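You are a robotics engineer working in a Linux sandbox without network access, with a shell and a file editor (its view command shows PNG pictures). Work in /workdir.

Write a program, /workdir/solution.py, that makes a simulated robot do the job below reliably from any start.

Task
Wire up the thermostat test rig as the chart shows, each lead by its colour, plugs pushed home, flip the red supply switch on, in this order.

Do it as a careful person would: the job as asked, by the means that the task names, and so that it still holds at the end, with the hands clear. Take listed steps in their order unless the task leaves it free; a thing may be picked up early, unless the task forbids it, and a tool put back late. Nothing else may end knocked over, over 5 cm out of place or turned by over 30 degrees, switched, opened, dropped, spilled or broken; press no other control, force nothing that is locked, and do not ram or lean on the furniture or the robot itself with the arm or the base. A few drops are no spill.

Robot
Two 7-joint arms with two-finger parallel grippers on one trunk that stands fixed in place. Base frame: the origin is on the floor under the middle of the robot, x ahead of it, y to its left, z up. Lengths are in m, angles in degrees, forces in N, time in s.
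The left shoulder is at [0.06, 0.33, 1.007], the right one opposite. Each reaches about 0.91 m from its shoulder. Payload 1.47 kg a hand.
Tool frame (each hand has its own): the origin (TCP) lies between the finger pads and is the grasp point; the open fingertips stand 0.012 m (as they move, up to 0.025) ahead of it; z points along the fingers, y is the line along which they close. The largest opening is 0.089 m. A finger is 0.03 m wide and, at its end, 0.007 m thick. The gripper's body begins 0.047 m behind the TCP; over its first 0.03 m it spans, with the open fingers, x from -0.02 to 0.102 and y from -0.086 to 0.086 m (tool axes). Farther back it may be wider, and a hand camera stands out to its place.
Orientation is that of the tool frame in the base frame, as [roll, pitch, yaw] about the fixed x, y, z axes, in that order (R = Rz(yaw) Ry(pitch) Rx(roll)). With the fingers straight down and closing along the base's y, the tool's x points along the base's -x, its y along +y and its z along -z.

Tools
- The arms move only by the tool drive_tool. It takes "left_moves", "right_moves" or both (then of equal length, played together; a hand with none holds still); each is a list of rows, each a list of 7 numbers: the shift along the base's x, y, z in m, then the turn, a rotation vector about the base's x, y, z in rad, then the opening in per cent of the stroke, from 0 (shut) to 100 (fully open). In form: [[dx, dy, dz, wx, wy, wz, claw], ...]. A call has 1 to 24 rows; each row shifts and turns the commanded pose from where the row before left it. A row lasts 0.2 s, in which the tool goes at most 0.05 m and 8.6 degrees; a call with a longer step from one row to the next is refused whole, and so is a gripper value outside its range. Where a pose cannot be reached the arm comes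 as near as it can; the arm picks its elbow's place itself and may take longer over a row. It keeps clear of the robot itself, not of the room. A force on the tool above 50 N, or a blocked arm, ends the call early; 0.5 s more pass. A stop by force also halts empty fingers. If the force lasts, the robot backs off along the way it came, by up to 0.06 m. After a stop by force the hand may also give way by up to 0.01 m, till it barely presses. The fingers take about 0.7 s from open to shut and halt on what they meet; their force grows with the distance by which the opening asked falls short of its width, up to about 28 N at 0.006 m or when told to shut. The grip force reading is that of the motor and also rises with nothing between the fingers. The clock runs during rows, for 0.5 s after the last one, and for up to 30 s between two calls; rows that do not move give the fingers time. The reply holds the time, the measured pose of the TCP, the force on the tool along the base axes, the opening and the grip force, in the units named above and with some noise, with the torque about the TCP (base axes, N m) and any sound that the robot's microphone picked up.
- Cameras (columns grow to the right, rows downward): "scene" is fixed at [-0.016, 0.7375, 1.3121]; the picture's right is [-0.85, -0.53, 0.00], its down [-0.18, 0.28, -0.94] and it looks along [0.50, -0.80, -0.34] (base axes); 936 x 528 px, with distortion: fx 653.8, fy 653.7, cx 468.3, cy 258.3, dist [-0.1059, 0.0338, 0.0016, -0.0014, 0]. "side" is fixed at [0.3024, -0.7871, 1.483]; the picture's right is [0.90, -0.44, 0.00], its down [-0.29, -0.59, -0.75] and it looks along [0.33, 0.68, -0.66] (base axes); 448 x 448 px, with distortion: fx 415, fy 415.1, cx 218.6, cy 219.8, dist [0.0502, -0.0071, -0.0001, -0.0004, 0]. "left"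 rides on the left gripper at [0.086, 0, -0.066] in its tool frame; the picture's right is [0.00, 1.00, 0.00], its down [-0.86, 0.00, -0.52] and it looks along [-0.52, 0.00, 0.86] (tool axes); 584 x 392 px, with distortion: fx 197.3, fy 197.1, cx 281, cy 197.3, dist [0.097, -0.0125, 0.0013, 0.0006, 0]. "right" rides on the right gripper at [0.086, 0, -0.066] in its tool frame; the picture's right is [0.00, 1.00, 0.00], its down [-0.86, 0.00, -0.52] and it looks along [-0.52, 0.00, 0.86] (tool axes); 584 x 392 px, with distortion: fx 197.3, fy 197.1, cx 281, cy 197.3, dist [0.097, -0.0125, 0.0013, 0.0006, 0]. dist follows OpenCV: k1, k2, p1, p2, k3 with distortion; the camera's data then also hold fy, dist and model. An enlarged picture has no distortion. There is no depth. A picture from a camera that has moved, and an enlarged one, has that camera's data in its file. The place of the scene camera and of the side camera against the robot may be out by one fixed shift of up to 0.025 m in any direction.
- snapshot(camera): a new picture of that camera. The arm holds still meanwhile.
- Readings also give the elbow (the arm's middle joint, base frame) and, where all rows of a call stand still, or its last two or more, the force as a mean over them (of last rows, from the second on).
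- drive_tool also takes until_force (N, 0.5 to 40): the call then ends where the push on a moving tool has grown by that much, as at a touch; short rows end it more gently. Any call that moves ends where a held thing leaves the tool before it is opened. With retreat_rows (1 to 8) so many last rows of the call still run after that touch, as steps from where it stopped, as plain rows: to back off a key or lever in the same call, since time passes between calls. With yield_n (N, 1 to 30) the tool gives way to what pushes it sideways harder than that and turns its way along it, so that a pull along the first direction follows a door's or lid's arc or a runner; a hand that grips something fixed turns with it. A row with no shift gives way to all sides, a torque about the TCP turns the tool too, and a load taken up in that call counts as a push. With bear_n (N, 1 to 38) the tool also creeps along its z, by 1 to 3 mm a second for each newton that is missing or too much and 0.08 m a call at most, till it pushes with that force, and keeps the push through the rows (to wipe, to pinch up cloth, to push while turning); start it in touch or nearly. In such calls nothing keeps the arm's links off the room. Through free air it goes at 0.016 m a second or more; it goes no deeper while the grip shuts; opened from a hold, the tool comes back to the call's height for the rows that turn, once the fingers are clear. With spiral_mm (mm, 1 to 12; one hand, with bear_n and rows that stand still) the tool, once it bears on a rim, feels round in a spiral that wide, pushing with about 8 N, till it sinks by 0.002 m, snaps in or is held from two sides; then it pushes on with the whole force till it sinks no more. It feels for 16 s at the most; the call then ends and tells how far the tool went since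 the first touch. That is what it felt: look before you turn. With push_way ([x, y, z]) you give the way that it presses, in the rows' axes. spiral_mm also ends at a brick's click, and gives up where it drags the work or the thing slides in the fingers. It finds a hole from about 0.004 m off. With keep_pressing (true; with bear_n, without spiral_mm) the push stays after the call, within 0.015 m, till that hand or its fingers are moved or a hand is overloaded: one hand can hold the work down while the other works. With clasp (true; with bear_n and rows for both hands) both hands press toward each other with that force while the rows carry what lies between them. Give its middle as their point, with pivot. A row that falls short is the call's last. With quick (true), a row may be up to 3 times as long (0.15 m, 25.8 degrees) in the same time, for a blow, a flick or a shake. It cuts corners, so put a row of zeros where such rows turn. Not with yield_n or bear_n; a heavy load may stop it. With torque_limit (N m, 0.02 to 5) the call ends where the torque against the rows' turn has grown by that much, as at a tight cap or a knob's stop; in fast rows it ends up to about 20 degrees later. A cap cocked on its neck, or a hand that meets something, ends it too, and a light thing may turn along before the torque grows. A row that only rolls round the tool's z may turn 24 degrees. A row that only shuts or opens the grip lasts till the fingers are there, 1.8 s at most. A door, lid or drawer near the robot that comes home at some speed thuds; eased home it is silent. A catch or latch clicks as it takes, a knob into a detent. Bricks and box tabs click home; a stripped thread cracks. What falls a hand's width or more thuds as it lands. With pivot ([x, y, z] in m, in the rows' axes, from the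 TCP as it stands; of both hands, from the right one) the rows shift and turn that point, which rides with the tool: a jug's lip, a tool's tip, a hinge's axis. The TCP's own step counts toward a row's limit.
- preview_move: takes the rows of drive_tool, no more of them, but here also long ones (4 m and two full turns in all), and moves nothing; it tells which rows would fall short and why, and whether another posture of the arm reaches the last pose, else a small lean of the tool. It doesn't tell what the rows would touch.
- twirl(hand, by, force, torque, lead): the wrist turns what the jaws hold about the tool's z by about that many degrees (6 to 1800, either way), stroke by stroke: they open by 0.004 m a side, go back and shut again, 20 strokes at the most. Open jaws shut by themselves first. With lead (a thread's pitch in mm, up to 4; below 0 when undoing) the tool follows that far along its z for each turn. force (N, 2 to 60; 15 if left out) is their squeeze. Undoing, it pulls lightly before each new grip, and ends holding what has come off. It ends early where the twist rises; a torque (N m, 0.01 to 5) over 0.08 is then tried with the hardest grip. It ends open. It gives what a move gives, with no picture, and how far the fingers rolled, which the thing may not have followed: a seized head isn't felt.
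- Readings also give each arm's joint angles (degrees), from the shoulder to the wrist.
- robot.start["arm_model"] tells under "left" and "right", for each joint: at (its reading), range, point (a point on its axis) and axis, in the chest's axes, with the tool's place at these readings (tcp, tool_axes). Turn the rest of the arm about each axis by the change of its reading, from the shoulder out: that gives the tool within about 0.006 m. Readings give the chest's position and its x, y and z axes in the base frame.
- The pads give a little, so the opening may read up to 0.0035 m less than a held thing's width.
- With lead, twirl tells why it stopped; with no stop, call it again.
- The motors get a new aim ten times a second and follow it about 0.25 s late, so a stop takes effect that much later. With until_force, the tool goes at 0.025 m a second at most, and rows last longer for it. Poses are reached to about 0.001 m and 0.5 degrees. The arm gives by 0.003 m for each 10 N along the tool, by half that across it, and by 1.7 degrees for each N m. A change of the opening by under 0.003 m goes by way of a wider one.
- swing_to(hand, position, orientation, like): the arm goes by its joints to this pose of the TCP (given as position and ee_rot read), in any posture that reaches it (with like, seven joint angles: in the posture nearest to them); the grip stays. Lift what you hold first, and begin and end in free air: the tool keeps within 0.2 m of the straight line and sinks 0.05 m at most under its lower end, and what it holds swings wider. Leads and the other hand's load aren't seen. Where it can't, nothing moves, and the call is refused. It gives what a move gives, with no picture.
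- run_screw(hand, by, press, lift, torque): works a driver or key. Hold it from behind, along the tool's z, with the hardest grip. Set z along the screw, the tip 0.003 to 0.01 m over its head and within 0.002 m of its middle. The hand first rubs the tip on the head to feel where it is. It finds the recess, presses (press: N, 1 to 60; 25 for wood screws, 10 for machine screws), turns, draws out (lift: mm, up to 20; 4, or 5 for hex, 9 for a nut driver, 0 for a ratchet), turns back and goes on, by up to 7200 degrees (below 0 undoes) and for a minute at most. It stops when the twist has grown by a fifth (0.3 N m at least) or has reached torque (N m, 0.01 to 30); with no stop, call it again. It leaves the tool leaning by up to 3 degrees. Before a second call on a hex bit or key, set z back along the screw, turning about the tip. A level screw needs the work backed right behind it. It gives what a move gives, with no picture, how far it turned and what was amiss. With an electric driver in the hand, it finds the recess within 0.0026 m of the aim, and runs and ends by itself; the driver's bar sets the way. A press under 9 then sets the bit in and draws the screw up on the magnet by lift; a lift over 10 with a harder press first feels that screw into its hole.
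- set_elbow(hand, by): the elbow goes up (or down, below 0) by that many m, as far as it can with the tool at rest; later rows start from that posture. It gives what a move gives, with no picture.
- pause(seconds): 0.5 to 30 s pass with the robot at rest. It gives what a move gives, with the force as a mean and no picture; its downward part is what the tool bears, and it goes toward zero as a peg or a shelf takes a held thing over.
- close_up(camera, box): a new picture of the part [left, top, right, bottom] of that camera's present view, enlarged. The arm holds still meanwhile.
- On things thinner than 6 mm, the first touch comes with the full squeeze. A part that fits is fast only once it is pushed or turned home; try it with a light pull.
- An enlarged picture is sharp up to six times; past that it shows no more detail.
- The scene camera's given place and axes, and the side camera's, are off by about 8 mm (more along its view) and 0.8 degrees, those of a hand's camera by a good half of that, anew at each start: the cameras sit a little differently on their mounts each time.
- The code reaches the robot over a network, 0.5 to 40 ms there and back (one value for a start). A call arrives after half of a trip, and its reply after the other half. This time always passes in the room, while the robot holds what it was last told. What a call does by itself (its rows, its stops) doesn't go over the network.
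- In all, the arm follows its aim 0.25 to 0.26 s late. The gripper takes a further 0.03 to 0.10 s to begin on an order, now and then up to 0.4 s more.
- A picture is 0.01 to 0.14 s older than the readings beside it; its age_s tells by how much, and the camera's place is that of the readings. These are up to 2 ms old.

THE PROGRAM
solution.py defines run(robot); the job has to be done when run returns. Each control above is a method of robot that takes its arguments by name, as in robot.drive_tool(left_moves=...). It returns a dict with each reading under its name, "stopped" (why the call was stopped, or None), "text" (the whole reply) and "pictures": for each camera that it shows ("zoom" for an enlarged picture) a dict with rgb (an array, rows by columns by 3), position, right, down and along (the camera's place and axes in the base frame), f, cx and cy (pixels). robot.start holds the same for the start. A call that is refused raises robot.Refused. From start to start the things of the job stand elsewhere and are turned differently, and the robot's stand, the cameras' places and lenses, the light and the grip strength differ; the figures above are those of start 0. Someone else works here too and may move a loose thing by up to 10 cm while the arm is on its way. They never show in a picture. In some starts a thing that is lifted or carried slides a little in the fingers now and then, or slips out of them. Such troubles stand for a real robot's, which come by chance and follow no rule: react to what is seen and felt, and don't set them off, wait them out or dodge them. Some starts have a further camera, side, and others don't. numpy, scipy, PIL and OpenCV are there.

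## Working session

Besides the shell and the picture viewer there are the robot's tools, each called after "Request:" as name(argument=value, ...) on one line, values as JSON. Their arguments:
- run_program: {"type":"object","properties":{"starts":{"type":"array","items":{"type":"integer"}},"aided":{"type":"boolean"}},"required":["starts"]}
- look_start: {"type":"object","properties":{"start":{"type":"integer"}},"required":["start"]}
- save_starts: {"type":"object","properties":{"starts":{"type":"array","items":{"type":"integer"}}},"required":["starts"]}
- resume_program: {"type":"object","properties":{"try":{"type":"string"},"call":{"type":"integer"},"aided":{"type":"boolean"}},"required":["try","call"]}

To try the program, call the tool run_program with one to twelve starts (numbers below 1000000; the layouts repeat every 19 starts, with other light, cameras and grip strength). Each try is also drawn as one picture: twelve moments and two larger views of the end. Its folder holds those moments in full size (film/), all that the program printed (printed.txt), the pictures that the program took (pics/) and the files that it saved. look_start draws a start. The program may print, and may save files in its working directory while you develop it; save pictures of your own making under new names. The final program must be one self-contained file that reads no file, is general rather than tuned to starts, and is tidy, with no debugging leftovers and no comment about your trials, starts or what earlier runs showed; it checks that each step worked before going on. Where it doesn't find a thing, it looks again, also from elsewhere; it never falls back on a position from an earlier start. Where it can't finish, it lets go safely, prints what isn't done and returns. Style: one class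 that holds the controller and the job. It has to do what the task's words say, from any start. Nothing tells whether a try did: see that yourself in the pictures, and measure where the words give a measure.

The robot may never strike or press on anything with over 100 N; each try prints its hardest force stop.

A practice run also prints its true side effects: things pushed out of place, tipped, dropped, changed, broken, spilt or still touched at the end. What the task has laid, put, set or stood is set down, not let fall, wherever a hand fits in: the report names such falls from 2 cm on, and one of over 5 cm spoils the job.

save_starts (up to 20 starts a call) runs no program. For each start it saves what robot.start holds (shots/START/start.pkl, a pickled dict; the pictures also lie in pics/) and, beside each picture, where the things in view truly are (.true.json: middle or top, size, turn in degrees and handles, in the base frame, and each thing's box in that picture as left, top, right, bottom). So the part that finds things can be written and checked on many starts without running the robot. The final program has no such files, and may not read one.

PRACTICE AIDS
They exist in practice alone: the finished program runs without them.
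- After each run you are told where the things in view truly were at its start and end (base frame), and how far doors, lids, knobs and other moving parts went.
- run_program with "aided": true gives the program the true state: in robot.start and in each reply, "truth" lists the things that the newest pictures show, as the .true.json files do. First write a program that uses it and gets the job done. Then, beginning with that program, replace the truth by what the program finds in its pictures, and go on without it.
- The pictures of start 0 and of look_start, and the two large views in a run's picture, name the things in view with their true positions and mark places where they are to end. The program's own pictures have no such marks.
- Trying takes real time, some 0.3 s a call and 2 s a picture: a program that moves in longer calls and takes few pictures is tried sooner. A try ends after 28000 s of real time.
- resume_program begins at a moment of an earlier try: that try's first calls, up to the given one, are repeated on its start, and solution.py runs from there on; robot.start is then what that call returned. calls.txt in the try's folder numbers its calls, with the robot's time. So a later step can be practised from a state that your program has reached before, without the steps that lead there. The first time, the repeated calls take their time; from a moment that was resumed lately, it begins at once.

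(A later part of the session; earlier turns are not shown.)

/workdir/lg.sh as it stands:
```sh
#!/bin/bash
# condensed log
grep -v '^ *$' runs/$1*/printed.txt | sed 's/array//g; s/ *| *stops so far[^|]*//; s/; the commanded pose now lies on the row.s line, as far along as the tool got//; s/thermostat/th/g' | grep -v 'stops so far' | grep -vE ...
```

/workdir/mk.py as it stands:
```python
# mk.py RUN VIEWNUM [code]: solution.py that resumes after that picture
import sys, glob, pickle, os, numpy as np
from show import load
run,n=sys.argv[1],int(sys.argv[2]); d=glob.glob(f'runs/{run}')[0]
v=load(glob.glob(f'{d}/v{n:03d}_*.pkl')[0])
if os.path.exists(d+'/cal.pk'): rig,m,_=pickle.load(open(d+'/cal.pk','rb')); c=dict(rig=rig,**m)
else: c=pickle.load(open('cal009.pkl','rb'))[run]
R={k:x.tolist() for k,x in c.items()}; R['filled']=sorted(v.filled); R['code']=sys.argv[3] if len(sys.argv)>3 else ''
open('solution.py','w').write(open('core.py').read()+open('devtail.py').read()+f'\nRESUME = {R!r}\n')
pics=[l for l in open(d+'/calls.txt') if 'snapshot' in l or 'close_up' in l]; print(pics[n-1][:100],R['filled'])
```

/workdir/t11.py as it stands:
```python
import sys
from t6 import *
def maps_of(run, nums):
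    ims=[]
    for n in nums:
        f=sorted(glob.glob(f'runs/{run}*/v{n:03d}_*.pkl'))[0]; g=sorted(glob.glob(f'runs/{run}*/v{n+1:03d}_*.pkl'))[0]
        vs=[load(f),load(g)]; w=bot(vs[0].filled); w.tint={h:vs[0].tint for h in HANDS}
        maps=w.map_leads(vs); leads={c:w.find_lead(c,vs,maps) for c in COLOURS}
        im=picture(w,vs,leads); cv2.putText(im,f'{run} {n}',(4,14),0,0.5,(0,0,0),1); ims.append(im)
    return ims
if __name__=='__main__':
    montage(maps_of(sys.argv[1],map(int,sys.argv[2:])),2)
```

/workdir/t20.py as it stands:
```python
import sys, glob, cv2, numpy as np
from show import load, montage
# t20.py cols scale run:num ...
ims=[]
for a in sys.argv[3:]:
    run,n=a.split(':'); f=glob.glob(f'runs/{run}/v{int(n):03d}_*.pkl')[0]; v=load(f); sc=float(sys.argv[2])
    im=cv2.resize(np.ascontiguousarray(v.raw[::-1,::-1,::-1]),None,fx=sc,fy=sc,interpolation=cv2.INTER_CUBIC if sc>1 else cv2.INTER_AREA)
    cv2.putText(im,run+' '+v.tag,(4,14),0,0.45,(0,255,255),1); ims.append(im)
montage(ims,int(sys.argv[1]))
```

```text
                                                                                                                                                                                                                                                                                                                                                                                                                                                                                                                                                                                                                                                                                                                                                                                                                                                                                                                                                                                                                                                                                                                                                                                                                                                                                                                                                                                                 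                                                                                                                                                                                                                                                                                                                                                                                                                                                                                                                                                                                                                                                                                                                                                                                                                                                                                                                                                                                                                                                                                                                         
RESULT home 10 switch True tries [1, 2, 1, 2, 1, 1, 1, 2, 1, 2] pics 103

start 60: the program ran to its end; ended at 737 s after 496 calls; force stops 0; side effects: none; picture: runs/028_start60/film.png
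truly, at the start (base frame, m): red lead middle [0.526, -0.112, 0.743]; red plug middle [0.503, 0.107, 0.747], turned 99.0 degrees; red plug middle [0.539, -0.332, 0.746], turned -33.0 degrees; white lead middle [0.399, -0.118, 0.743]; white plug middle [0.394, 0.105, 0.746], turned 105.0 degrees; white plug middle [0.403, -0.34, 0.746], turned 97.0 degrees; orange lead middle [0.5, -0.003, 0.743]; orange plug middle [0.527, 0.214, 0.746], turned 129.0 degrees; orange plug middle [0.467, -0.22, 0.746], turned 92.0 degrees; blue lead middle [0.583, -0.111, 0.743]; blue plug middle [0.594, 0.109, 0.746], turned 113.0 degrees; blue plug middle [0.571, -0.331, 0.746], turned 111.0 degrees; green lead middle [0.439, -0.085, 0.743]; green plug middle [0.438, 0.136, 0.746], turned 110.0 degrees; green plug middle [0.439, -0.305, 0.746], turned 99.0 degrees; red supply switch middle [0.659, 0.178, 0.825], turned to -12.0 degrees (shut -12.0, open 12.0)
truly, at the end (base frame, m): red lead middle [0.51, 0.093, 0.767]; red plug middle [0.615, 0.178, 0.786], turned 169.0 degrees; red plug middle [0.615, 0.021, 0.787], turned 175.0 degrees; white lead middle [0.501, 0.041, 0.764]; white plug middle [0.617, 0.087, 0.786], turned 92.0 degrees; white plug middle [0.617, -0.012, 0.786], turned -169.0 degrees; orange lead middle [0.51, -0.084, 0.762]; orange plug middle [0.615, -0.044, 0.786], turned 106.0 degrees; orange plug middle [0.615, -0.181, 0.786], turned -71.0 degrees; blue lead middle [0.508, -0.169, 0.762]; blue plug middle [0.615, -0.078, 0.786], turned -78.0 degrees; blue plug middle [0.615, -0.265, 0.786], turned -86.0 degrees; green lead middle [0.513, -0.228, 0.765]; green plug middle [0.615, -0.111, 0.785], turned -171.0 degrees; green plug middle [0.615, -0.342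, 0.786], turned -88.0 degrees; red supply switch middle [0.661, 0.178, 0.825], turned to 12.0 degrees (shut -12.0, open 12.0)
truly, parts that move: red supply switch turns from -12 (shut) to 12 (open) degrees: -12 at the start, -12 to 12 on the way, 12 at the end
                                                                                                                                                                                                                                                                                                                                                                                                                                                                                                                                                                                                                                                                                                                                                                                                                                                                                                                                                                                                                                                                                                                                                                                                                                                                                                                                                                                                                                                                                                                                                                                                                                                                                                                                                                                                                                                                                                                                                                                                                                                                                                                                                                                                                     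                                                                                                                                                                                                                                                                                                      
RESULT home 10 switch True tries [1, 2, 1, 1, 1, 1, 1, 2, 1, 1] pics 94

start 42: the program ran to its end; ended at 746 s after 504 calls; force stops 0; side effects: none; picture: runs/028_start42/film.png
truly, at the start (base frame, m): red lead middle [0.529, -0.139, 0.743]; red plug middle [0.54, 0.081, 0.746], turned 160.0 degrees; red plug middle [0.517, -0.359, 0.746], turned 111.0 degrees; white lead middle [0.407, -0.073, 0.743]; white plug middle [0.404, 0.149, 0.746], turned 104.0 degrees; white plug middle [0.41, -0.296, 0.746], turned 96.0 degrees; orange lead middle [0.481, -0.079, 0.743]; orange plug middle [0.473, 0.141, 0.746], turned 127.0 degrees; orange plug middle [0.487, -0.299, 0.746], turned 112.0 degrees; blue lead middle [0.55, -0.065, 0.743]; blue plug middle [0.55, 0.155, 0.746], turned 70.0 degrees; blue plug middle [0.549, -0.285, 0.746], turned 113.0 degrees; green lead middle [0.465, -0.146, 0.743]; green plug middle [0.462, 0.074, 0.746], turned 110.0 degrees; green plug middle [0.467, -0.367, 0.746], turned 99.0 degrees; red supply switch middle [0.659, 0.128, 0.825], turned to -12.0 degrees (shut -12.0, open 12.0)
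truly, at the end (base frame, m): red lead middle [0.51, 0.064, 0.759]; red plug middle [0.615, 0.128, 0.786], turned -132.0 degrees; red plug middle [0.615, -0.029, 0.786], turned 2.0 degrees; white lead middle [0.501, -0.009, 0.763]; white plug middle [0.617, 0.037, 0.786], turned 78.0 degrees; white plug middle [0.617, -0.062, 0.786], turned 11.0 degrees; orange lead middle [0.506, -0.153, 0.761]; orange plug middle [0.615, -0.095, 0.786], turned -128.0 degrees; orange plug middle [0.615, -0.232, 0.786], turned -25.0 degrees; blue lead middle [0.508, -0.221, 0.761]; blue plug middle [0.615, -0.128, 0.786], turned 140.0 degrees; blue plug middle [0.615, -0.315, 0.785], turned -44.0 degrees; green lead middle [0.513, -0.278, 0.767]; green plug middle [0.615, -0.161, 0.786], turned -16.0 degrees; green plug middle [0.615, -0.392, 0.786], turned -166.0 degrees; red supply switch middle [0.661, 0.128, 0.825], turned to 12.0 degrees (shut -12.0, open 12.0)
truly, parts that move: red supply switch turns from -12 (shut) to 12 (open) degrees: -12 at the start, -12 to 12 on the way, 12 at the end
                                                                                                                                                                                                                                                                                                                                                                                                                                                                                                                                                                                                                                                                                                                                                                                                                                                                                                                                                                                                                                                                                                                                                                                                                                                                                                                                           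                                                                                                                                                                                                                                                                                                                                                                                                                                                                                                                                                                                                                                                                                                                                                                                                                                                                                                                                                                                                                                                                                                                                                                                
RESULT home 10 switch True tries [1, 1, 1, 3, 1, 1, 1, 2, 1, 1] pics 98

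start 44: the program ran to its end; ended at 860 s after 566 calls; force stops 0; side effects: none; picture: runs/028_start44/film.png
truly, at the start (base frame, m): red lead middle [0.524, -0.279, 0.743]; red plug middle [0.509, -0.059, 0.746], turned 99.0 degrees; red plug middle [0.537, -0.499, 0.746], turned 117.0 degrees; white lead middle [0.395, -0.255, 0.743]; white plug middle [0.404, -0.033, 0.746], turned 101.0 degrees; white plug middle [0.386, -0.477, 0.746], turned 93.0 degrees; orange lead middle [0.485, -0.196, 0.743]; orange plug middle [0.477, 0.024, 0.746], turned 128.0 degrees; orange plug middle [0.492, -0.416, 0.746], turned 112.0 degrees; blue lead middle [0.565, -0.278, 0.743]; blue plug middle [0.56, -0.057, 0.746], turned 117.0 degrees; blue plug middle [0.569, -0.498, 0.746], turned 115.0 degrees; green lead middle [0.439, -0.16, 0.743]; green plug middle [0.424, 0.059, 0.746], turned 113.0 degrees; green plug middle [0.453, -0.38, 0.746], turned 102.0 degrees; red supply switch middle [0.659, 0.028, 0.825], turned to -12.0 degrees (shut -12.0, open 12.0)
truly, at the end (base frame, m): red lead middle [0.51, -0.034, 0.759]; red plug middle [0.615, 0.028, 0.785], turned -175.0 degrees; red plug middle [0.615, -0.129, 0.786], turned -17.0 degrees; white lead middle [0.501, -0.109, 0.762]; white plug middle [0.617, -0.063, 0.786], turned -141.0 degrees; white plug middle [0.617, -0.162, 0.786], turned 2.0 degrees; orange lead middle [0.504, -0.26, 0.762]; orange plug middle [0.615, -0.195, 0.785], turned -169.0 degrees; orange plug middle [0.615, -0.332, 0.785], turned -17.0 degrees; blue lead middle [0.508, -0.319, 0.761]; blue plug middle [0.615, -0.228, 0.786], turned 132.0 degrees; blue plug middle [0.615, -0.415, 0.785], turned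 -12.0 degrees; green lead middle [0.512, -0.379, 0.765]; green plug middle [0.615, -0.261, 0.785], turned -178.0 degrees; green plug middle [0.615, -0.492, 0.786], turned -17.0 degrees; red supply switch middle [0.661, 0.028, 0.825], turned to 12.0 degrees (shut -12.0, open 12.0)
truly, parts that move: red supply switch turns from -12 (shut) to 12 (open) degrees: -12 at the start, -12 to 12 on the way, 12 at the end
                                                                                                                                                                                                                                                                                                                                                                                                                                                                                                                                                                                                                                                                                                                                                                                                                                                                                                                                                                                                                                                                                                                                                                                                                                                                                                                                                                                                                                                                                                                                                                                                                                                                                                                                                                                                                                                                                                                                                                                                                                                          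                                                                                                                                                                                                                                                                                                                                                                                                                                                                
RESULT home 10 switch True tries [1, 1, 1, 1, 5, 1, 1, 2, 1, 1] pics 107

start 45: the program ran to its end; ended at 805 s after 523 calls; force stops 0; side effects: none; picture: runs/028_start45/film.png
truly, at the start (base frame, m): red lead middle [0.554, -0.069, 0.743]; red plug middle [0.575, 0.151, 0.746], turned 93.0 degrees; red plug middle [0.532, -0.288, 0.746], turned 146.0 degrees; white lead middle [0.394, -0.185, 0.743]; white plug middle [0.381, 0.037, 0.746], turned 107.0 degrees; white plug middle [0.406, -0.407, 0.746], turned 99.0 degrees; orange lead middle [0.493, -0.063, 0.743]; orange plug middle [0.511, 0.156, 0.746], turned 125.0 degrees; orange plug middle [0.473, -0.282, 0.746], turned 107.0 degrees; blue lead middle [0.508, -0.166, 0.744]; blue plug middle [0.446, 0.043, 0.746], turned 123.0 degrees; blue plug middle [0.531, -0.384, 0.746], turned 54.0 degrees; green lead middle [0.424, -0.102, 0.743]; green plug middle [0.435, 0.117, 0.746], turned 110.0 degrees; green plug middle [0.413, -0.323, 0.746], turned 96.0 degrees; red supply switch middle [0.659, 0.128, 0.825], turned to -12.0 degrees (shut -12.0, open 12.0)
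truly, at the end (base frame, m): red lead middle [0.506, 0.058, 0.76]; red plug middle [0.615, 0.128, 0.785], turned -128.0 degrees; red plug middle [0.615, -0.029, 0.786], turned -1.0 degrees; white lead middle [0.501, -0.008, 0.763]; white plug middle [0.617, 0.037, 0.786], turned -175.0 degrees; white plug middle [0.617, -0.062, 0.786], turned -154.0 degrees; orange lead middle [0.503, -0.164, 0.762]; orange plug middle [0.615, -0.095, 0.786], turned -157.0 degrees; orange plug middle [0.615, -0.232, 0.786], turned -13.0 degrees; blue lead middle [0.507, -0.221, 0.761]; blue plug middle [0.615, -0.128, 0.785], turned -179.0 degrees; blue plug middle [0.615, -0.315, 0.785], turned -1.0 degrees; green lead middle [0.514, -0.269, 0.768]; green plug middle [0.615, -0.161, 0.786], turned 178.0 degrees; green plug middle [0.615, -0.392, 0.786], turned -161.0 degrees; red supply switch middle [0.661, 0.128, 0.825], turned to 12.0 degrees (shut -12.0, open 12.0)
truly, parts that move: red supply switch turns from -12 (shut) to 12 (open) degrees: -12 at the start, -12 to 12 on the way, 12 at the end
                                                                                                                                                                                                                                                                                                                                                                                                                                                                                                                                                                                                                                                                                                                                                                                                                                                                                                                                                                                                                                                                                                                                                                                                                                                                                                                                      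                                                                                                                                                                                                                                                                                                                                                                                                                                                                                                                                                                                                                                                                                                                                                                                                                                                                                                                                                                                                                                                                                                                                                                                    
RESULT home 10 switch True tries [1, 2, 1, 1, 1, 3, 1, 2, 1, 1] pics 103

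start 46: the program ran to its end; ended at 750 s after 516 calls; force stops 0; side effects: none; picture: runs/028_start46/film.png
truly, at the start (base frame, m): red lead middle [0.555, -0.223, 0.743]; red plug middle [0.573, -0.004, 0.746], turned 103.0 degrees; red plug middle [0.536, -0.443, 0.746], turned 107.0 degrees; white lead middle [0.452, -0.208, 0.743]; white plug middle [0.454, 0.015, 0.746], turned 103.0 degrees; white plug middle [0.449, -0.43, 0.746], turned 95.0 degrees; orange lead middle [0.598, -0.12, 0.743]; orange plug middle [0.596, 0.1, 0.746], turned 126.0 degrees; orange plug middle [0.599, -0.34, 0.746], turned 111.0 degrees; blue lead middle [0.625, -0.219, 0.743]; blue plug middle [0.614, 0.001, 0.746], turned 118.0 degrees; blue plug middle [0.635, -0.439, 0.746], turned 117.0 degrees; green lead middle [0.542, -0.135, 0.743]; green plug middle [0.527, 0.084, 0.746], turned 99.0 degrees; green plug middle [0.556, -0.355, 0.747], turned 93.0 degrees; red supply switch middle [0.709, 0.078, 0.825], turned to -12.0 degrees (shut -12.0, open 12.0)
truly, at the end (base frame, m): red lead middle [0.56, 0.014, 0.759]; red plug middle [0.665, 0.078, 0.786], turned 126.0 degrees; red plug middle [0.665, -0.079, 0.786], turned 7.0 degrees; white lead middle [0.551, -0.059, 0.762]; white plug middle [0.667, -0.013, 0.786], turned -169.0 degrees; white plug middle [0.667, -0.112, 0.785], turned 7.0 degrees; orange lead middle [0.554, -0.209, 0.762]; orange plug middle [0.665, -0.145, 0.786], turned -166.0 degrees; orange plug middle [0.665, -0.282, 0.785], turned -6.0 degrees; blue lead middle [0.558, -0.27, 0.762]; blue plug middle [0.665, -0.178, 0.786], turned 28.0 degrees; blue plug middle [0.665, -0.365, 0.786], turned 87.0 degrees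; green lead middle [0.563, -0.328, 0.765]; green plug middle [0.665, -0.211, 0.786], turned 12.0 degrees; green plug middle [0.665, -0.442, 0.786], turned 10.0 degrees; red supply switch middle [0.711, 0.078, 0.825], turned to 12.0 degrees (shut -12.0, open 12.0)
truly, parts that move: red supply switch turns from -12 (shut) to 12 (open) degrees: -12 at the start, -12 to 12 on the way, 12 at the end
                                                                                                                                                                                                                                                                                                                                                                                                                                                                                                                                                                                                                                                                                                                                                                                                                                                                                                                                                                                                                                                                                                                                                                                                                                                                                                                                                                                                                                                                                                                                                                                                                                                                                                                                                                                                                                                                                                                                                                                                                                                                           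                                                                                                                                                                                                                                                                                                                                                                                                                                                
RESULT home 10 switch True tries [1, 1, 1, 1, 2, 1, 1, 2, 1, 1] pics 95

start 48: the program ran to its end; ended at 709 s after 492 calls; force stops 0; side effects: none; picture: runs/028_start48/film.png
truly, at the start (base frame, m): red lead middle [0.518, -0.123, 0.743]; red plug middle [0.516, 0.097, 0.746], turned 95.0 degrees; red plug middle [0.518, -0.344, 0.746], turned 114.0 degrees; white lead middle [0.392, -0.034, 0.743]; white plug middle [0.395, 0.188, 0.746], turned 103.0 degrees; white plug middle [0.387, -0.257, 0.746], turned 95.0 degrees; orange lead middle [0.483, -0.102, 0.744]; orange plug middle [0.461, 0.116, 0.747], turned 103.0 degrees; orange plug middle [0.484, -0.322, 0.746], turned 154.0 degrees; blue lead middle [0.571, -0.088, 0.743]; blue plug middle [0.568, 0.132, 0.746], turned 116.0 degrees; blue plug middle [0.572, -0.309, 0.746], turned 114.0 degrees; green lead middle [0.474, -0.009, 0.743]; green plug middle [0.49, 0.21, 0.746], turned 94.0 degrees; green plug middle [0.456, -0.228, 0.746], turned 90.0 degrees; red supply switch middle [0.659, 0.178, 0.825], turned to -12.0 degrees (shut -12.0, open 12.0)
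truly, at the end (base frame, m): red lead middle [0.507, 0.108, 0.761]; red plug middle [0.615, 0.178, 0.786], turned -127.0 degrees; red plug middle [0.615, 0.021, 0.786], turned -52.0 degrees; white lead middle [0.502, 0.041, 0.763]; white plug middle [0.617, 0.087, 0.786], turned 136.0 degrees; white plug middle [0.617, -0.012, 0.786], turned 47.0 degrees; orange lead middle [0.503, -0.114, 0.764]; orange plug middle [0.615, -0.045, 0.786], turned -55.0 degrees; orange plug middle [0.615, -0.182, 0.786], turned 120.0 degrees; blue lead middle [0.508, -0.174, 0.762]; blue plug middle [0.615, -0.078, 0.786], turned -75.0 degrees; blue plug middle [0.615, -0.265, 0.786], turned 132.0 degrees; green lead middle [0.513, -0.227, 0.765]; green plug middle [0.615, -0.111, 0.786], turned -166.0 degrees; green plug middle [0.615, -0.342, 0.786], turned -100.0 degrees; red supply switch middle [0.661, 0.178, 0.825], turned to 12.0 degrees (shut -12.0, open 12.0)
truly, parts that move: red supply switch turns from -12 (shut) to 12 (open) degrees: -12 at the start, -12 to 12 on the way, 12 at the end
                                                                                                                                                                                                                                                                                                                                                                                                                                                                                                                                                                                                                                                                                                                                                                                                                                                                                                                                                                                                                                                                                                                                                                                                                                                                                                                                         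                                                                                                                                                                                                                                                                                                                                                                                                                                                                                                                                                                                                                                                                                                                                                                                                                                                                                                                                                                                                                                                                                                                                                                                  
RESULT home 10 switch True tries [1, 1, 1, 1, 2, 1, 1, 2, 1, 1] pics 94

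start 51: the program ran to its end; ended at 756 s after 522 calls; force stops 0; side effects: none; picture: runs/028_start51/film.png
truly, at the start (base frame, m): red lead middle [0.586, -0.105, 0.743]; red plug middle [0.583, 0.115, 0.746], turned 96.0 degrees; red plug middle [0.588, -0.326, 0.746], turned 114.0 degrees; white lead middle [0.457, -0.061, 0.743]; white plug middle [0.445, 0.161, 0.746], turned 107.0 degrees; white plug middle [0.469, -0.283, 0.746], turned 99.0 degrees; orange lead middle [0.524, -0.06, 0.743]; orange plug middle [0.51, 0.16, 0.746], turned 129.0 degrees; orange plug middle [0.536, -0.28, 0.746], turned 114.0 degrees; blue lead middle [0.631, -0.097, 0.743]; blue plug middle [0.624, 0.123, 0.746], turned 117.0 degrees; blue plug middle [0.637, -0.318, 0.746], turned 116.0 degrees; green lead middle [0.502, -0.127, 0.743]; green plug middle [0.496, 0.093, 0.746], turned 111.0 degrees; green plug middle [0.506, -0.347, 0.746], turned 100.0 degrees; red supply switch middle [0.709, 0.128, 0.825], turned to -12.0 degrees (shut -12.0, open 12.0)
truly, at the end (base frame, m): red lead middle [0.56, 0.066, 0.759]; red plug middle [0.665, 0.128, 0.786], turned -125.0 degrees; red plug middle [0.665, -0.029, 0.785], turned -11.0 degrees; white lead middle [0.551, -0.009, 0.763]; white plug middle [0.667, 0.037, 0.786], turned -178.0 degrees; white plug middle [0.667, -0.062, 0.786], turned 23.0 degrees; orange lead middle [0.555, -0.157, 0.762]; orange plug middle [0.665, -0.095, 0.786], turned -152.0 degrees; orange plug middle [0.665, -0.232, 0.786], turned 29.0 degrees; blue lead middle [0.558, -0.22, 0.763]; blue plug middle [0.665, -0.128, 0.786], turned -101.0 degrees; blue plug middle [0.665, -0.315, 0.786], turned -137.0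 degrees; green lead middle [0.563, -0.276, 0.764]; green plug middle [0.665, -0.161, 0.786], turned 178.0 degrees; green plug middle [0.665, -0.392, 0.786], turned 42.0 degrees; red supply switch middle [0.711, 0.128, 0.825], turned to 12.0 degrees (shut -12.0, open 12.0)
truly, parts that move: red supply switch turns from -12 (shut) to 12 (open) degrees: -12 at the start, -12 to 12 on the way, 12 at the end
                                                                                                                                                                                                                                                                                                                                                                                                                                                                                                                                                                                                                                                                                                                                                                                                                                                                                                                                                                                                                                                                                                                                                                                                                                                                                                                                                                                                                                                                                                                                                                                                                                                                                                                                                                                                                                                                                                                                                                                                                                                                  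                                                                                                                                                                                                                                                                                                                                                                                                                                                         
RESULT home 10 switch True tries [1, 1, 1, 1, 2, 1, 1, 2, 2, 1] pics 96
```

```bash
cd /workdir; X='mouth|chart|check_hold|_seating|closed True|push |FORCE|cable shift|stops so|is home|rig \[|shed|plan|_exam|out of reach|lower|survey v'; ./lg.sh 028_start114 "$X" 150 | sed -n '4,50p' | grep -v draws; echo ====; ./lg.sh 028_start44 "$X" 150 | sed -n '7,32p' | grep -v draws
```

```text
    end for th COOL snare 0.0 [] plug (([-59.8, 173.7]), 1.37, 0.99)
    grips 12 least hindrance 0.0
[ 158.6 s] taking the blue plug for th COOL with the right hand
    end for FAN snare 0.0 [] plug (([ -25.3, -340.3]), 1.39, 1.0)
    grips 3 least hindrance 0.01
[ 226.9 s] drawing the blue lead into the open with the right hand
    end for FAN snare 0.0 [] plug (([ -24.8, -341.2]), 1.38, 0.99)
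    grips 3 least hindrance 0.04
[ 255.7 s] taking the blue plug for FAN with the right hand
[ 267.9 s] the fingers shut on 0.0 mm, which is not a plug alone
    end for FAN snare 0.0 [] plug (([ -11.3, -340.6]), 1.32, 0.97)
    grips 0 least hindrance None
[ 286.2 s] drawing the blue lead into the open with the right hand
    end for th HEAT snare 0.0 [] plug (([-133.3,  255.9]), 1.38, 1.0)
    grips 14 least hindrance 0.0
[ 333.8 s] taking the orange plug for th HEAT with the right hand
    end for HEATER snare 0.0 [] plug (([-153.1, -253.3]), 1.38, 1.0)
    grips 14 least hindrance 0.0
[ 387.7 s] taking the orange plug for HEATER with the right hand
    end for FAN snare 0.0 [] plug (([ -87.8, -213.3]), 1.37, 0.97)
    grips 14 least hindrance 0.33
[ 440.0 s] taking the blue plug for FAN with the right hand
[ 455.3 s] something lies under the fingers
    closed False width 0.0178 off [ 0.7 -0.3  6.7] [0.  0.3 0.1] F [0.1, -0.7, -0.1] grip 0.0
    end for FAN snare 0.0 [] plug (([ -87.7, -212.9]), 1.35, 0.99)
    grips 14 least hindrance 0.27
[ 468.0 s] drawing the blue lead into the open with the right hand
    end for FAN snare 0.0 [] plug (([-239.8,   -7. ]), 1.35, 1.0)
    grips 14 least hindrance 0.0
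[ 513.1 s] taking the blue plug for FAN with the right hand
    end for ALARM snare 0.24 [] plug (([-120.7, -200.9]), 1.19, 0.66)
    grips 14 least hindrance 11.39
[ 574.0 s] drawing the green lead into the open with the right hand
    end for ALARM snare 0.24 [] plug (([-125.7, -197.7]), 1.12, 0.58)
    grips 14 least hindrance 12.57
[ 607.0 s] drawing the green lead into the open with the right hand
    end for ALARM snare 0.0 [] plug (([-68. , -77.9]), 0.8, 0.42)
    grips 0 least hindrance None
[ 648.9 s] drawing the green lead into the open with the right hand
[ 701.8 s] pressing the plug in th HEAT home
    end for ALARM snare 0.0 [] plug (([-188. , -112.7]), 1.4, 0.96)
====
    end for th HEAT snare 0.0 [] plug (([-152.7,  219.5]), 1.4, 1.0)
    grips 14 least hindrance 0.0
[ 212.6 s] taking the orange plug for th HEAT with the left hand
    end for HEATER snare 0.0 [] plug (([-127.3, -292.7]), 1.38, 1.0)
    grips 14 least hindrance 0.13
[ 267.9 s] taking the orange plug for HEATER with the right hand
    end for FAN snare 0.0 [] plug (([ -50.6, -353.7]), 1.39, 0.78)
    grips 13 least hindrance 0.0
[ 318.5 s] taking the blue plug for FAN with the right hand
    end for FAN snare 0.0 [] plug (([ -50.9, -353.2]), 1.38, 0.81)
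    grips 12 least hindrance 0.0
[ 337.2 s] drawing the blue lead into the open with the right hand
    end for FAN snare 0.0 [] plug (([-178.3, -299.2]), 1.4, 0.93)
    grips 14 least hindrance 0.19
[ 380.1 s] taking the blue plug for FAN with the right hand
[ 396.4 s] something lies under the fingers
    closed False width 0.0177 off [0.7 0.  5.1] [ 0.   0.4 -0.2] F [-0.8, -0.4, 0.1] grip 0.0
    end for FAN snare 0.0 [] plug (([-179. , -298.5]), 1.4, 0.92)
    grips 14 least hindrance 0.13
[ 420.6 s] drawing the blue lead into the open with the right hand
    end for FAN snare 0.0 [] plug (([-247.1, -193.8]), 1.37, 0.93)
    grips 14 least hindrance 0.0
[ 455.4 s] taking the blue plug for FAN with the right hand
    end for ALARM snare 0.0 [] plug (([-201.8, -241.8]), 1.38, 0.9)
```

View /workdir/runs/028_start114/film.png

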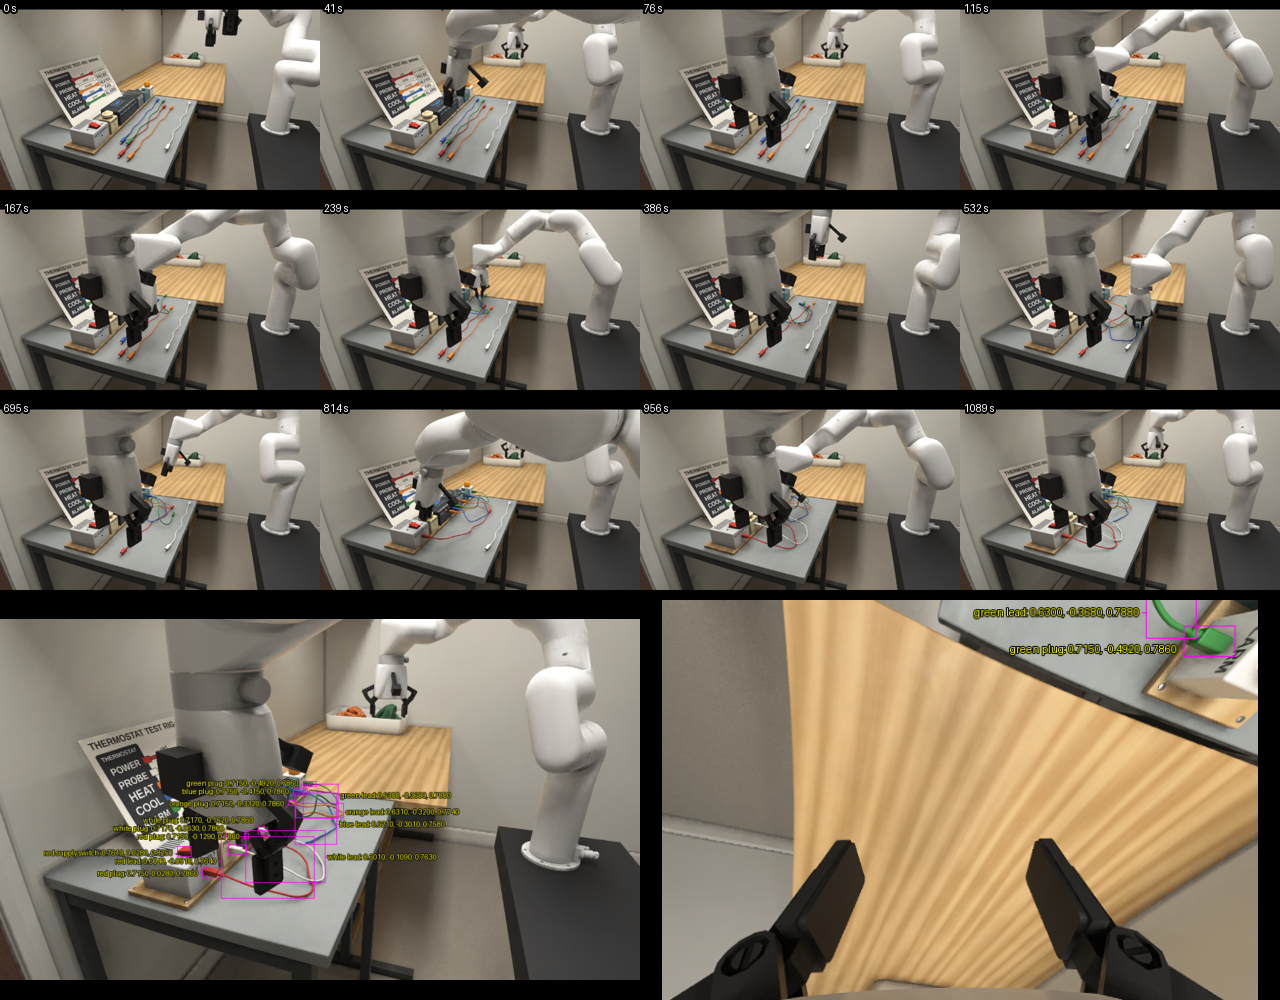

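```bash
cd /workdir; ./lg.sh 028_start114 'mouth|chart' 200 | sed -n '/226.9 s\]/,/286.2 s\]/p;/440.0 s\]/,/455.3 s\]/p' | grep -v draws; echo; ./lg.sh 028_start44 'mouth|chart' 200 | sed -n '/318.5 s\]/,/337.2 s\]/p;/380.1 s\]/,/396.4 s\]/p' | grep -v draws;  ./lg.sh 028_start114 'mouth|chart' 200 | grep -B2 '440.0 s\]'; ./lg.sh 028_start44 'mouth|chart' 200 | grep -B1 -E '(380.1|318.5) s\]'
```

```text
[ 226.9 s] drawing the blue lead into the open with the right hand
    cable shift [0. 0.]
      >> 235.4 close_on stopped in row 9 (right hand): FORCE
    closed True width 0.0005 off [ 0.8 -0.7  3.2] [-0.1  0.1  0. ] F [0.4, -1.2, 0.1] grip 21.0
      >> 246.5 travel left hand out of reach, approached as far as the arm can: row 11 (row 11: the arm is stretched; short by 0.043 m and 6.0 degrees)
  survey v031 t=247.7 try 0: r L444 (-96,250,83) (-115,-191,-89); o L444 (-157,-187,-90) (-133,253,85); g L432 (-70,-351,-84); b L426 (-25,-341,-63); w L450 (-240,160,87) (-238,-283,-88)
    end for FAN snare 0.0 [] plug (([ -24.8, -341.2]), 1.38, 0.99)
    grips 3 least hindrance 0.04
    plan to [ -40. -220.    0.] None
    plan to [ -62.  -222.   -39.9] ('right', {'pitch': 5.0, 'gap': 0.018, 'lift': 0.001, 'lean': 18.0, 'nose': 0.004, 'hold': 0.333, 'hindrance': 0.53, 'firm': 0.0, 'cost': 2.99}, 'yaw', -63)
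[ 255.7 s] taking the blue plug for FAN with the right hand
     v034_examine blue at [ -23.8 -343.3  -40.9] shift [ 2.4 -0.1 -0.9] turn [-2.4 -0.2 -2.3] rise -1.9 sup 0.84 0.95
    closed True width 0.0 off [ 1.8 -2.3  4.7] [0.  0.4 0.5] F [0.5, -0.3, 7.4] grip 23.1
[ 267.9 s] the fingers shut on 0.0 mm, which is not a plug alone
      >> 276.6 travel left hand out of reach, approached as far as the arm can: row 11 (row 11: the arm is stretched; short by 0.044 m and 6.0 degrees)
  survey v035 t=277.9 try 0: r L450 (-95,250,83) (-116,-192,-91); o L444 (-157,-187,-91) (-133,254,85); g L432 (-69,-352,-83); b L426 (-11,-341,-56); w L450 (-240,160,87) (-238,-279,-87)
    end for FAN snare 0.0 [] plug (([ -11.3, -340.6]), 1.32, 0.97)
    grips 0 least hindrance None
[ 286.2 s] drawing the blue lead into the open with the right hand
[ 440.0 s] taking the blue plug for FAN with the right hand
     v055_examine blue at [ -87.3 -214.1  -39.9] shift [ 0.9 -0.4  0.1] turn [0.1 6.1 1.1] rise -7.4 sup 0.84 1.00
      >> 455.3 close_on stopped in row 8 (right hand): FORCE
[ 455.3 s] something lies under the fingers

[ 318.5 s] taking the blue plug for FAN with the right hand
     v043_examine blue at [ -50.5 -355.6  -39.7] shift [ 1.8 -0.5  0.3] turn [ 3.   1.8 -5.5] rise -4.3 sup 0.88 0.96
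  survey v044 t=337.2 try 1: r L444 (-93,-303,-81) (-121,135,88); o L420 ; g L432 (-153,-301,-45); b L420 (-51,-353,-72); w L456 (-227,156,82) (-245,-287,-84)
    end for FAN snare 0.0 [] plug (([ -50.9, -353.2]), 1.38, 0.81)
    grips 12 least hindrance 0.0
[ 337.2 s] drawing the blue lead into the open with the right hand
[ 380.1 s] taking the blue plug for FAN with the right hand
     v051_examine blue at [-179.1 -300.7  -39.6] shift [ 1.1 -1.2  0.5] turn [-6.4  3.2 -4.5] rise -4.5 sup 1.00 1.00
      >> 396.4 close_on stopped in row 9 (right hand): FORCE
[ 396.4 s] something lies under the fingers
    grips 14 least hindrance 0.33
    plan to [ -40. -220.    0.] ('right', {'pitch': 5.0, 'gap': 0.018, 'lift': 0.005, 'lean': 0.0, 'nose': 0.004, 'hold': 0.372, 'hindrance': 0.563, 'firm': 1.0, 'cost': 2.25}, 'yaw', -43)
[ 440.0 s] taking the blue plug for FAN with the right hand
    plan to [ -40. -220.    0.] ('right', {'pitch': 5.0, 'gap': 0.023, 'lift': 0.001, 'lean': 3.0, 'nose': 0.004, 'hold': 0.628, 'hindrance': 0.34, 'firm': 1.0, 'cost': 0.55}, 'yaw', -70)
[ 318.5 s] taking the blue plug for FAN with the right hand
--
    plan to [ -40. -220.    0.] ('right', {'pitch': 5.0, 'gap': 0.018, 'lift': 0.005, 'lean': 0.0, 'nose': 0.004, 'hold': 0.378, 'hindrance': 0.253, 'firm': 1.0, 'cost': 1.907}, 'yaw', -72)
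[ 380.1 s] taking the blue plug for FAN with the right hand
```

```bash
cd /workdir; ls runs/028_start114 | grep -E 'v0(2[6-9]|3[0-9])' | grep pkl | tr '\n' ' '; python3 t20.py 3 0.62 028_start114:30 028_start114:33 028_start114:34 028_start114:54 028_start114:55 028_start114:37 028_start44:50 028_start44:51 028_start44:43
```

```text
v026_check_hold.pkl v027_seating.pkl v028_survey.pkl v029_survey.pkl v030_onto_cable.pkl v031_survey.pkl v032_survey.pkl v033_examine.pkl v034_examine.pkl v035_survey.pkl v036_survey.pkl v037_onto_cable.pkl v038_released.pkl v039_survey.pkl 
```

View /workdir/view/a.png

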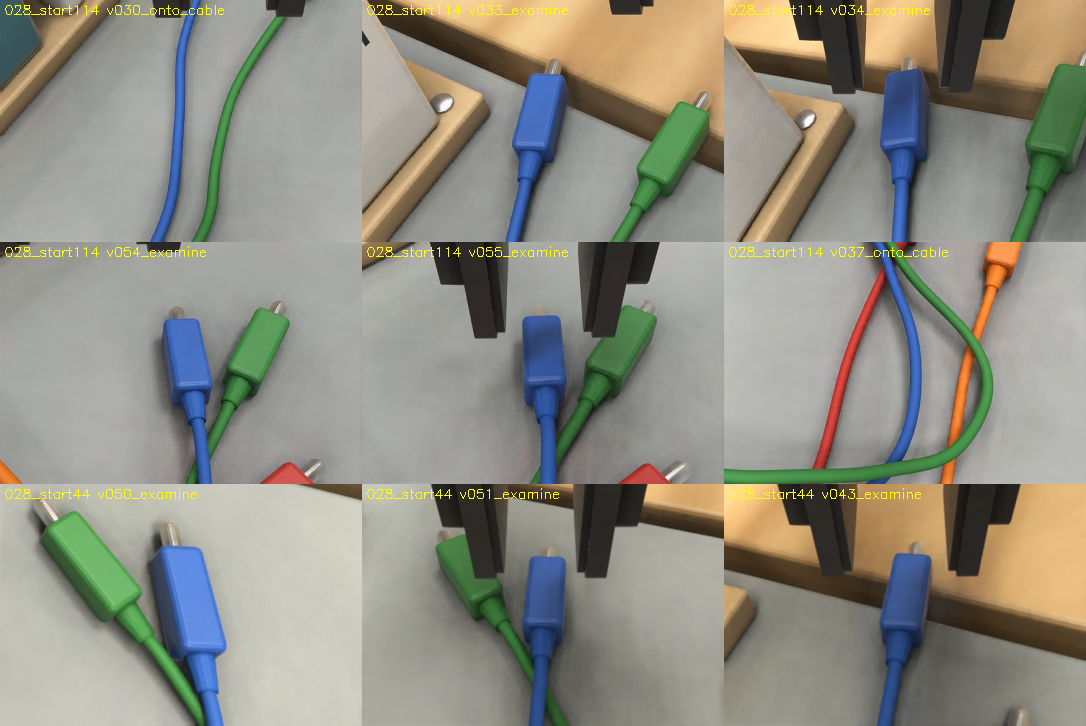

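```bash
cd /workdir; ./lg.sh 025_start97 'mouth|chart|check_hold|_seating|closed True|push |FORCE|cable shift|stops so|rig \[|shed|plan|_exam|out of reach|lower|grips|draws' 170 | sed -n '/survey v10[0-9]/,/survey v12[2-9]/p' | head -30; python3 mk.py 025_start97 114
```

```text
  survey v107 t=926.2 try 3: r L432 ; o L438 ; g L306 (-282,-41,145); b L438 (-200,-202,51); w L438 
    end for FAN snare 0.0 [] plug (([-200.4, -202.2]), 1.36, 0.87)
[ 934.0 s] taking the blue plug for FAN with the right hand
[ 975.4 s] the blue plug is home in FAN
  survey v113 t=985.2 try 1: r L408 ; o L420 ; g L414 ; b L420 ; w L414 
    end for ALARM snare 0.0 [] plug None
[ 985.2 s] the green plug for ALARM is not in sight
[ 985.2 s] drawing the green lead into the open with the right hand
  survey v117 t=1025.2 try 2: r L438 ; o L444 ; g L318 (-290,-163,177); b L438 ; w L450 
    end for ALARM snare 0.0 [] plug (([-290.4, -163.4]), 0.79, 0.3)
[1031.0 s] taking the green plug for ALARM with the right hand
[1038.4 s] the green plug does not lie as it seemed to
  survey v125 t=1070.4 try 3: r L432 ; o L444 ; g L414 ; b L438 ; w L438 
634 985.3 s close_up
 ['12 V SUPPLY', 'FAN', 'HEATER', 'PROBE', 'thermostat ALARM', 'thermostat COOL', 'thermostat HEAT', 'thermostat POWER', 'thermostat PROBE']
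```

Request:
resume_program(try="025_start97", call=634)

```text
start 97: the program ran to its end; ended at 1824 s after 550 calls; force stops 0; side effects: none; picture: runs/029_start97/film.png
truly, at the start (base frame, m): red lead middle [0.555, -0.218, 0.743]; red plug middle [0.553, -0.001, 0.747], turned 102.0 degrees; red plug middle [0.539, -0.437, 0.746], turned 100.0 degrees; white lead middle [0.449, -0.221, 0.743]; white plug middle [0.42, -0.005, 0.747], turned 113.0 degrees; white plug middle [0.446, -0.443, 0.746], turned 166.0 degrees; orange lead middle [0.562, -0.126, 0.744]; orange plug middle [0.563, 0.093, 0.746], turned 123.0 degrees; orange plug middle [0.571, -0.346, 0.746], turned 98.0 degrees; blue lead middle [0.627, -0.193, 0.743]; blue plug middle [0.624, 0.027, 0.746], turned 116.0 degrees; blue plug middle [0.629, -0.413, 0.746], turned 115.0 degrees; green lead middle [0.459, -0.108, 0.744]; green plug middle [0.445, 0.111, 0.746], turned 178.0 degrees; green plug middle [0.472, -0.327, 0.746], turned 4.0 degrees; red supply switch middle [0.709, 0.078, 0.825], turned to -12.0 degrees (shut -12.0, open 12.0)
truly, at the end (base frame, m): red lead middle [0.556, 0.004, 0.763]; red plug middle [0.665, 0.078, 0.786], turned -158.0 degrees; red plug middle [0.665, -0.079, 0.786], turned -90.0 degrees; white lead middle [0.557, -0.043, 0.787]; white plug middle [0.667, -0.013, 0.786], turned -122.0 degrees; white plug middle [0.668, -0.112, 0.786], turned 90.0 degrees; orange lead middle [0.562, -0.186, 0.761]; orange plug middle [0.665, -0.144, 0.786], turned 173.0 degrees; orange plug middle [0.665, -0.281, 0.786], turned 32.0 degrees; blue lead middle [0.558, -0.263, 0.763]; blue plug middle [0.665, -0.177, 0.786], turned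 -108.0 degrees; blue plug middle [0.665, -0.365, 0.786], turned 15.0 degrees; green lead middle [0.634, -0.361, 0.78]; green plug middle [0.665, -0.211, 0.786], turned 113.0 degrees; green plug middle [0.665, -0.442, 0.786], turned -90.0 degrees; red supply switch middle [0.711, 0.078, 0.825], turned to 11.8 degrees (shut -12.0, open 12.0)
truly, parts that move: red supply switch turns from -12 (shut) to 12 (open) degrees: -12 at the start, -12 to 12 on the way, 11.8 at the end
                                                                                                                                                                                                                                                                                                                                                                                                                                                                                                                                                                                                                                                                                                                                                                                                                                                                                                                                                                                                                                                                                                                                                                                                                                                                                                                                                                                                                                                                                                                                                                                                                                                                                                                                                                                                                                                                                                                                                                                           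                                                                                                                                                                                                                                                                                                                                                                                                                                                                                                                                
RESULT home 10 switch True tries [0, 0, 0, 4, 1, 3, 0, 4, 0, 5] pics 99
```

```bash
cd /workdir; ./lg.sh 029_start97 'mouth|chart|check_hold|closed True|push True|cable shift|stops so|rig \[|shed|plan|_exam|out of reach|lower|grips|survey v|_seating.*shift \[ ?-?[01]\.' 180 | head -90
```

```text
[ 990.8 s] there is no plug in FAN
[ 993.4 s] there is no plug in HEATER
[ 997.3 s] there is no plug in th POWER
     v006_seating white at [-2.7 33.   0. ] shift [12.3  0.   0. ] turn [ 1.9 -0.   0. ] rise 0.0 sup 0.32 0.88
[ 999.6 s] there is no plug in th PROBE
    end for ALARM snare 0.198 [] plug (([-254.7, -171.8]), 1.37, 1.0)
    draws 8 [(([-216.4,   -7.1]), 13, ([ -75., -191.]), 4, 26.0), (([-186.6,   -3.3]), -8, ([ -75. , -171.2]), 22, 26.5)]
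[ 999.6 s] drawing the green lead into the open with the right hand
      >> 1013.1 close_on stopped in row 8 (right hand): FORCE
    end for HEATER snare 0.0 [] plug (([ -68.8, -142.4]), 1.38, 0.99)
    draws 23 [(([-164.7, -122.1]), 160, ([-201.9, -111.7]), -60, 1.9), (([-188.9, -105.7]), 127, ([-220. ,  -91.9]), -37, 2.2)]
[1044.9 s] drawing the orange lead into the open with the right hand
    end for HEATER snare 0.0 [] plug (([-143.4, -184.7]), 1.4, 1.0)
[1082.6 s] taking the orange plug for HEATER with the right hand
      >> 1098.0 close_on stopped in row 7 (right hand): FORCE
[1098.0 s] something lies under the fingers
    closed False width 0.0172 off [0.2 1.2 6.5] [-0.  -0.4  0.3] F [-0.8, 0.0, 0.9] grip 0.0
    end for HEATER snare 0.0 [] plug (([-142.2, -183.5]), 1.38, 1.0)
    draws 21 [(([-191.7, -135.1]), 132, ([-220. ,  -91.9]), -54, 2.9), (([-177.7, -149.7]), 135, ([-201.9, -131.6]), -45, 3.6)]
[1102.6 s] drawing the orange lead into the open with the right hand
    end for HEATER snare 0.0 [] plug (([-234.3, -159.1]), 1.39, 1.0)
[1150.4 s] taking the orange plug for HEATER with the right hand
      >> 1166.9 close_on stopped in row 8 (right hand): FORCE
      >> 1188.5 push heard: snap | stopped in row 19 (right hand): FORCE
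[1193.3 s] the orange plug is home in HEATER
    end for FAN snare 0.0 [] plug (([-150.7, -220.7]), 1.39, 1.0)
[1197.5 s] taking the blue plug for FAN with the right hand
      >> 1233.2 push heard: snap | stopped in row 19 (right hand): FORCE
[1238.1 s] the blue plug is home in FAN
    end for ALARM snare 0.0 [] plug (([-260.7,  -48.2]), 1.18, 0.89)
[1249.3 s] taking the green plug for ALARM with the right hand
[1267.5 s] laying the green plug down for a new grip
    end for ALARM snare 0.0 [] plug (([-147. , -285.1]), 1.38, 0.72)
[1306.4 s] taking the green plug for ALARM with the right hand
      >> 1340.7 push heard: snap | stopped in row 19 (right hand): FORCE
[1345.8 s] the green plug is home in ALARM
    end for th POWER snare 0.096 [] plug (([-138.4, -147.2]), 1.4, 0.93)
    draws 17 [(([-132.9,   59.9]), 99, ([-183.8,  265. ]), -57, 1.0), (([-132.1,   39.8]), 84, ([-201.9,  245.2]), -36, 1.1)]
[1361.8 s] drawing the red lead into the open with the left hand
      >> 1372.6 close_on stopped in row 8 (left hand): FORCE
    end for th POWER snare 0.0 [] plug (([-147. ,   32.9]), 1.37, 1.0)
    draws 19 [(([-217.6,  215. ]), 62, ([-183.8,  265. ]), -38, 0.5), (([-164.5,  251.1]), -5, ([-129.4,  265. ]), 2, 0.5)]
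[1408.2 s] drawing the red lead into the open with the left hand
      >> 1417.0 close_on stopped in row 9 (left hand): FORCE
    end for th POWER snare 0.0 [] plug (([-146.,   33.]), 1.35, 0.96)
    draws 14 [(([-220.5,  170.9]), 116, ([-220. ,  205.5]), -61, 0.6), (([-201.5,  135.2]), 115, ([-220. ,  165.9]), -47, 0.8)]
[1434.4 s] drawing the red lead into the open with the left hand
    end for th POWER snare 0.0 [] plug (([-202.3,   48.3]), 1.37, 0.96)
[1479.7 s] taking the red plug for th POWER with the right hand
      >> 1518.8 push heard: snap | stopped in row 17 (right hand): FORCE
[1523.9 s] the red plug is home in th POWER
    end for th PROBE snare 0.0 [] plug (([ -21.6, -341.3]), 0.99, 0.73)
    draws 8 [(([-257.5,  227.7]), -3, ([-75., 265.]), -31, 1.2), (([-247.4,  227.5]), -4, ([-129.4,  -12.6]), 6, 1.3)]
[1528.6 s] drawing the white lead into the open with the right hand
      >> 1553.0 lead_along stopped in row 14 (right hand): FORCE
      >> 1555.5 lead_along stopped in row 6 (right hand): FORCE
[1555.5 s] the lead is caught
    end for th PROBE snare 0.0 [] plug None
[1575.0 s] the white plug for th PROBE is not in sight
    draws 6 [(([-178.9,  216.6]), -31, ([-129.4,   46.9]), 22, 4.2), (([-187.9,  221.2]), -23, ([-129.4,   46.9]), 15, 4.6)]
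[1580.1 s] drawing the white lead into the open with the left hand
    end for th PROBE snare 0.0 [] plug (([ -21.5, -339.4]), 0.83, 0.86)
[1628.5 s] taking the white plug for th PROBE with the right hand
[1639.6 s] the white plug does not lie as it seemed to
    end for th PROBE snare 0.0 [] plug None
[1662.4 s] the white plug for th PROBE is not in sight
    draws 12 [(([-223.6,  101.1]), 16, ([-93.1, 265. ]), -28, 1.0), (([-233.4,   98.6]), 16, ([-111.2,  265. ]), -24, 1.0)]
[1669.5 s] drawing the white lead into the open with the left hand
    end for th PROBE snare 0.0 [] plug (([-218.5,  136.8]), 1.34, 0.89)
[1718.9 s] taking the white plug for th PROBE with the right hand
      >> 1762.0 push heard: snap | stopped in row 21 (right hand): FORCE
[1766.9 s] the white plug is home in th PROBE
      >> 1817.6 switch_on heard: click
[1821.2 s] the supply is switched on
RESULT home 10 switch True tries [0, 0, 0, 4, 1, 3, 0, 4, 0, 5] pics 99
```

```bash
cd /workdir; ./lg.sh 029_start97 'mouth' 200 | grep 'survey v' | tail -6 | cut -c1-160; cat t25.py | head -40
```

```text
  survey v058 t=1479.7 try 3: r L432 (-202,48,-76); o L438 ; g L414 ; b L450 ; w L414 
  survey v064 t=1528.6 try 0: r L426 ; o L438 ; g L402 ; b L444 ; w L414 (-22,-341,8)
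  survey v068 t=1575.0 try 1: r L408 ; o L420 ; g L396 ; b L426 ; w L414 
  survey v072 t=1628.5 try 2: r L444 ; o L444 ; g L414 ; b L450 ; w L414 (-22,-339,-6)
  survey v079 t=1662.4 try 3: r L432 ; o L438 ; g L414 ; b L450 ; w L414 
  survey v083 t=1718.9 try 4: r L426 ; o L438 ; g L402 ; b L444 ; w L438 (-219,137,-111)
from t11 import *
from multiprocessing import Pool
def do(a):
    r,n=a.split(':'); return maps_of(r,[int(n)])[0]
if __name__=='__main__':
    with Pool(4) as P: montage(P.map(do,sys.argv[1:]),2)
```

```bash
cd /workdir; python3 t20.py 2 0.85 029_start97:64 029_start97:65 029_start97:72 029_start97:73 029_start97:79 029_start97:83
```

```text
(no output)
```

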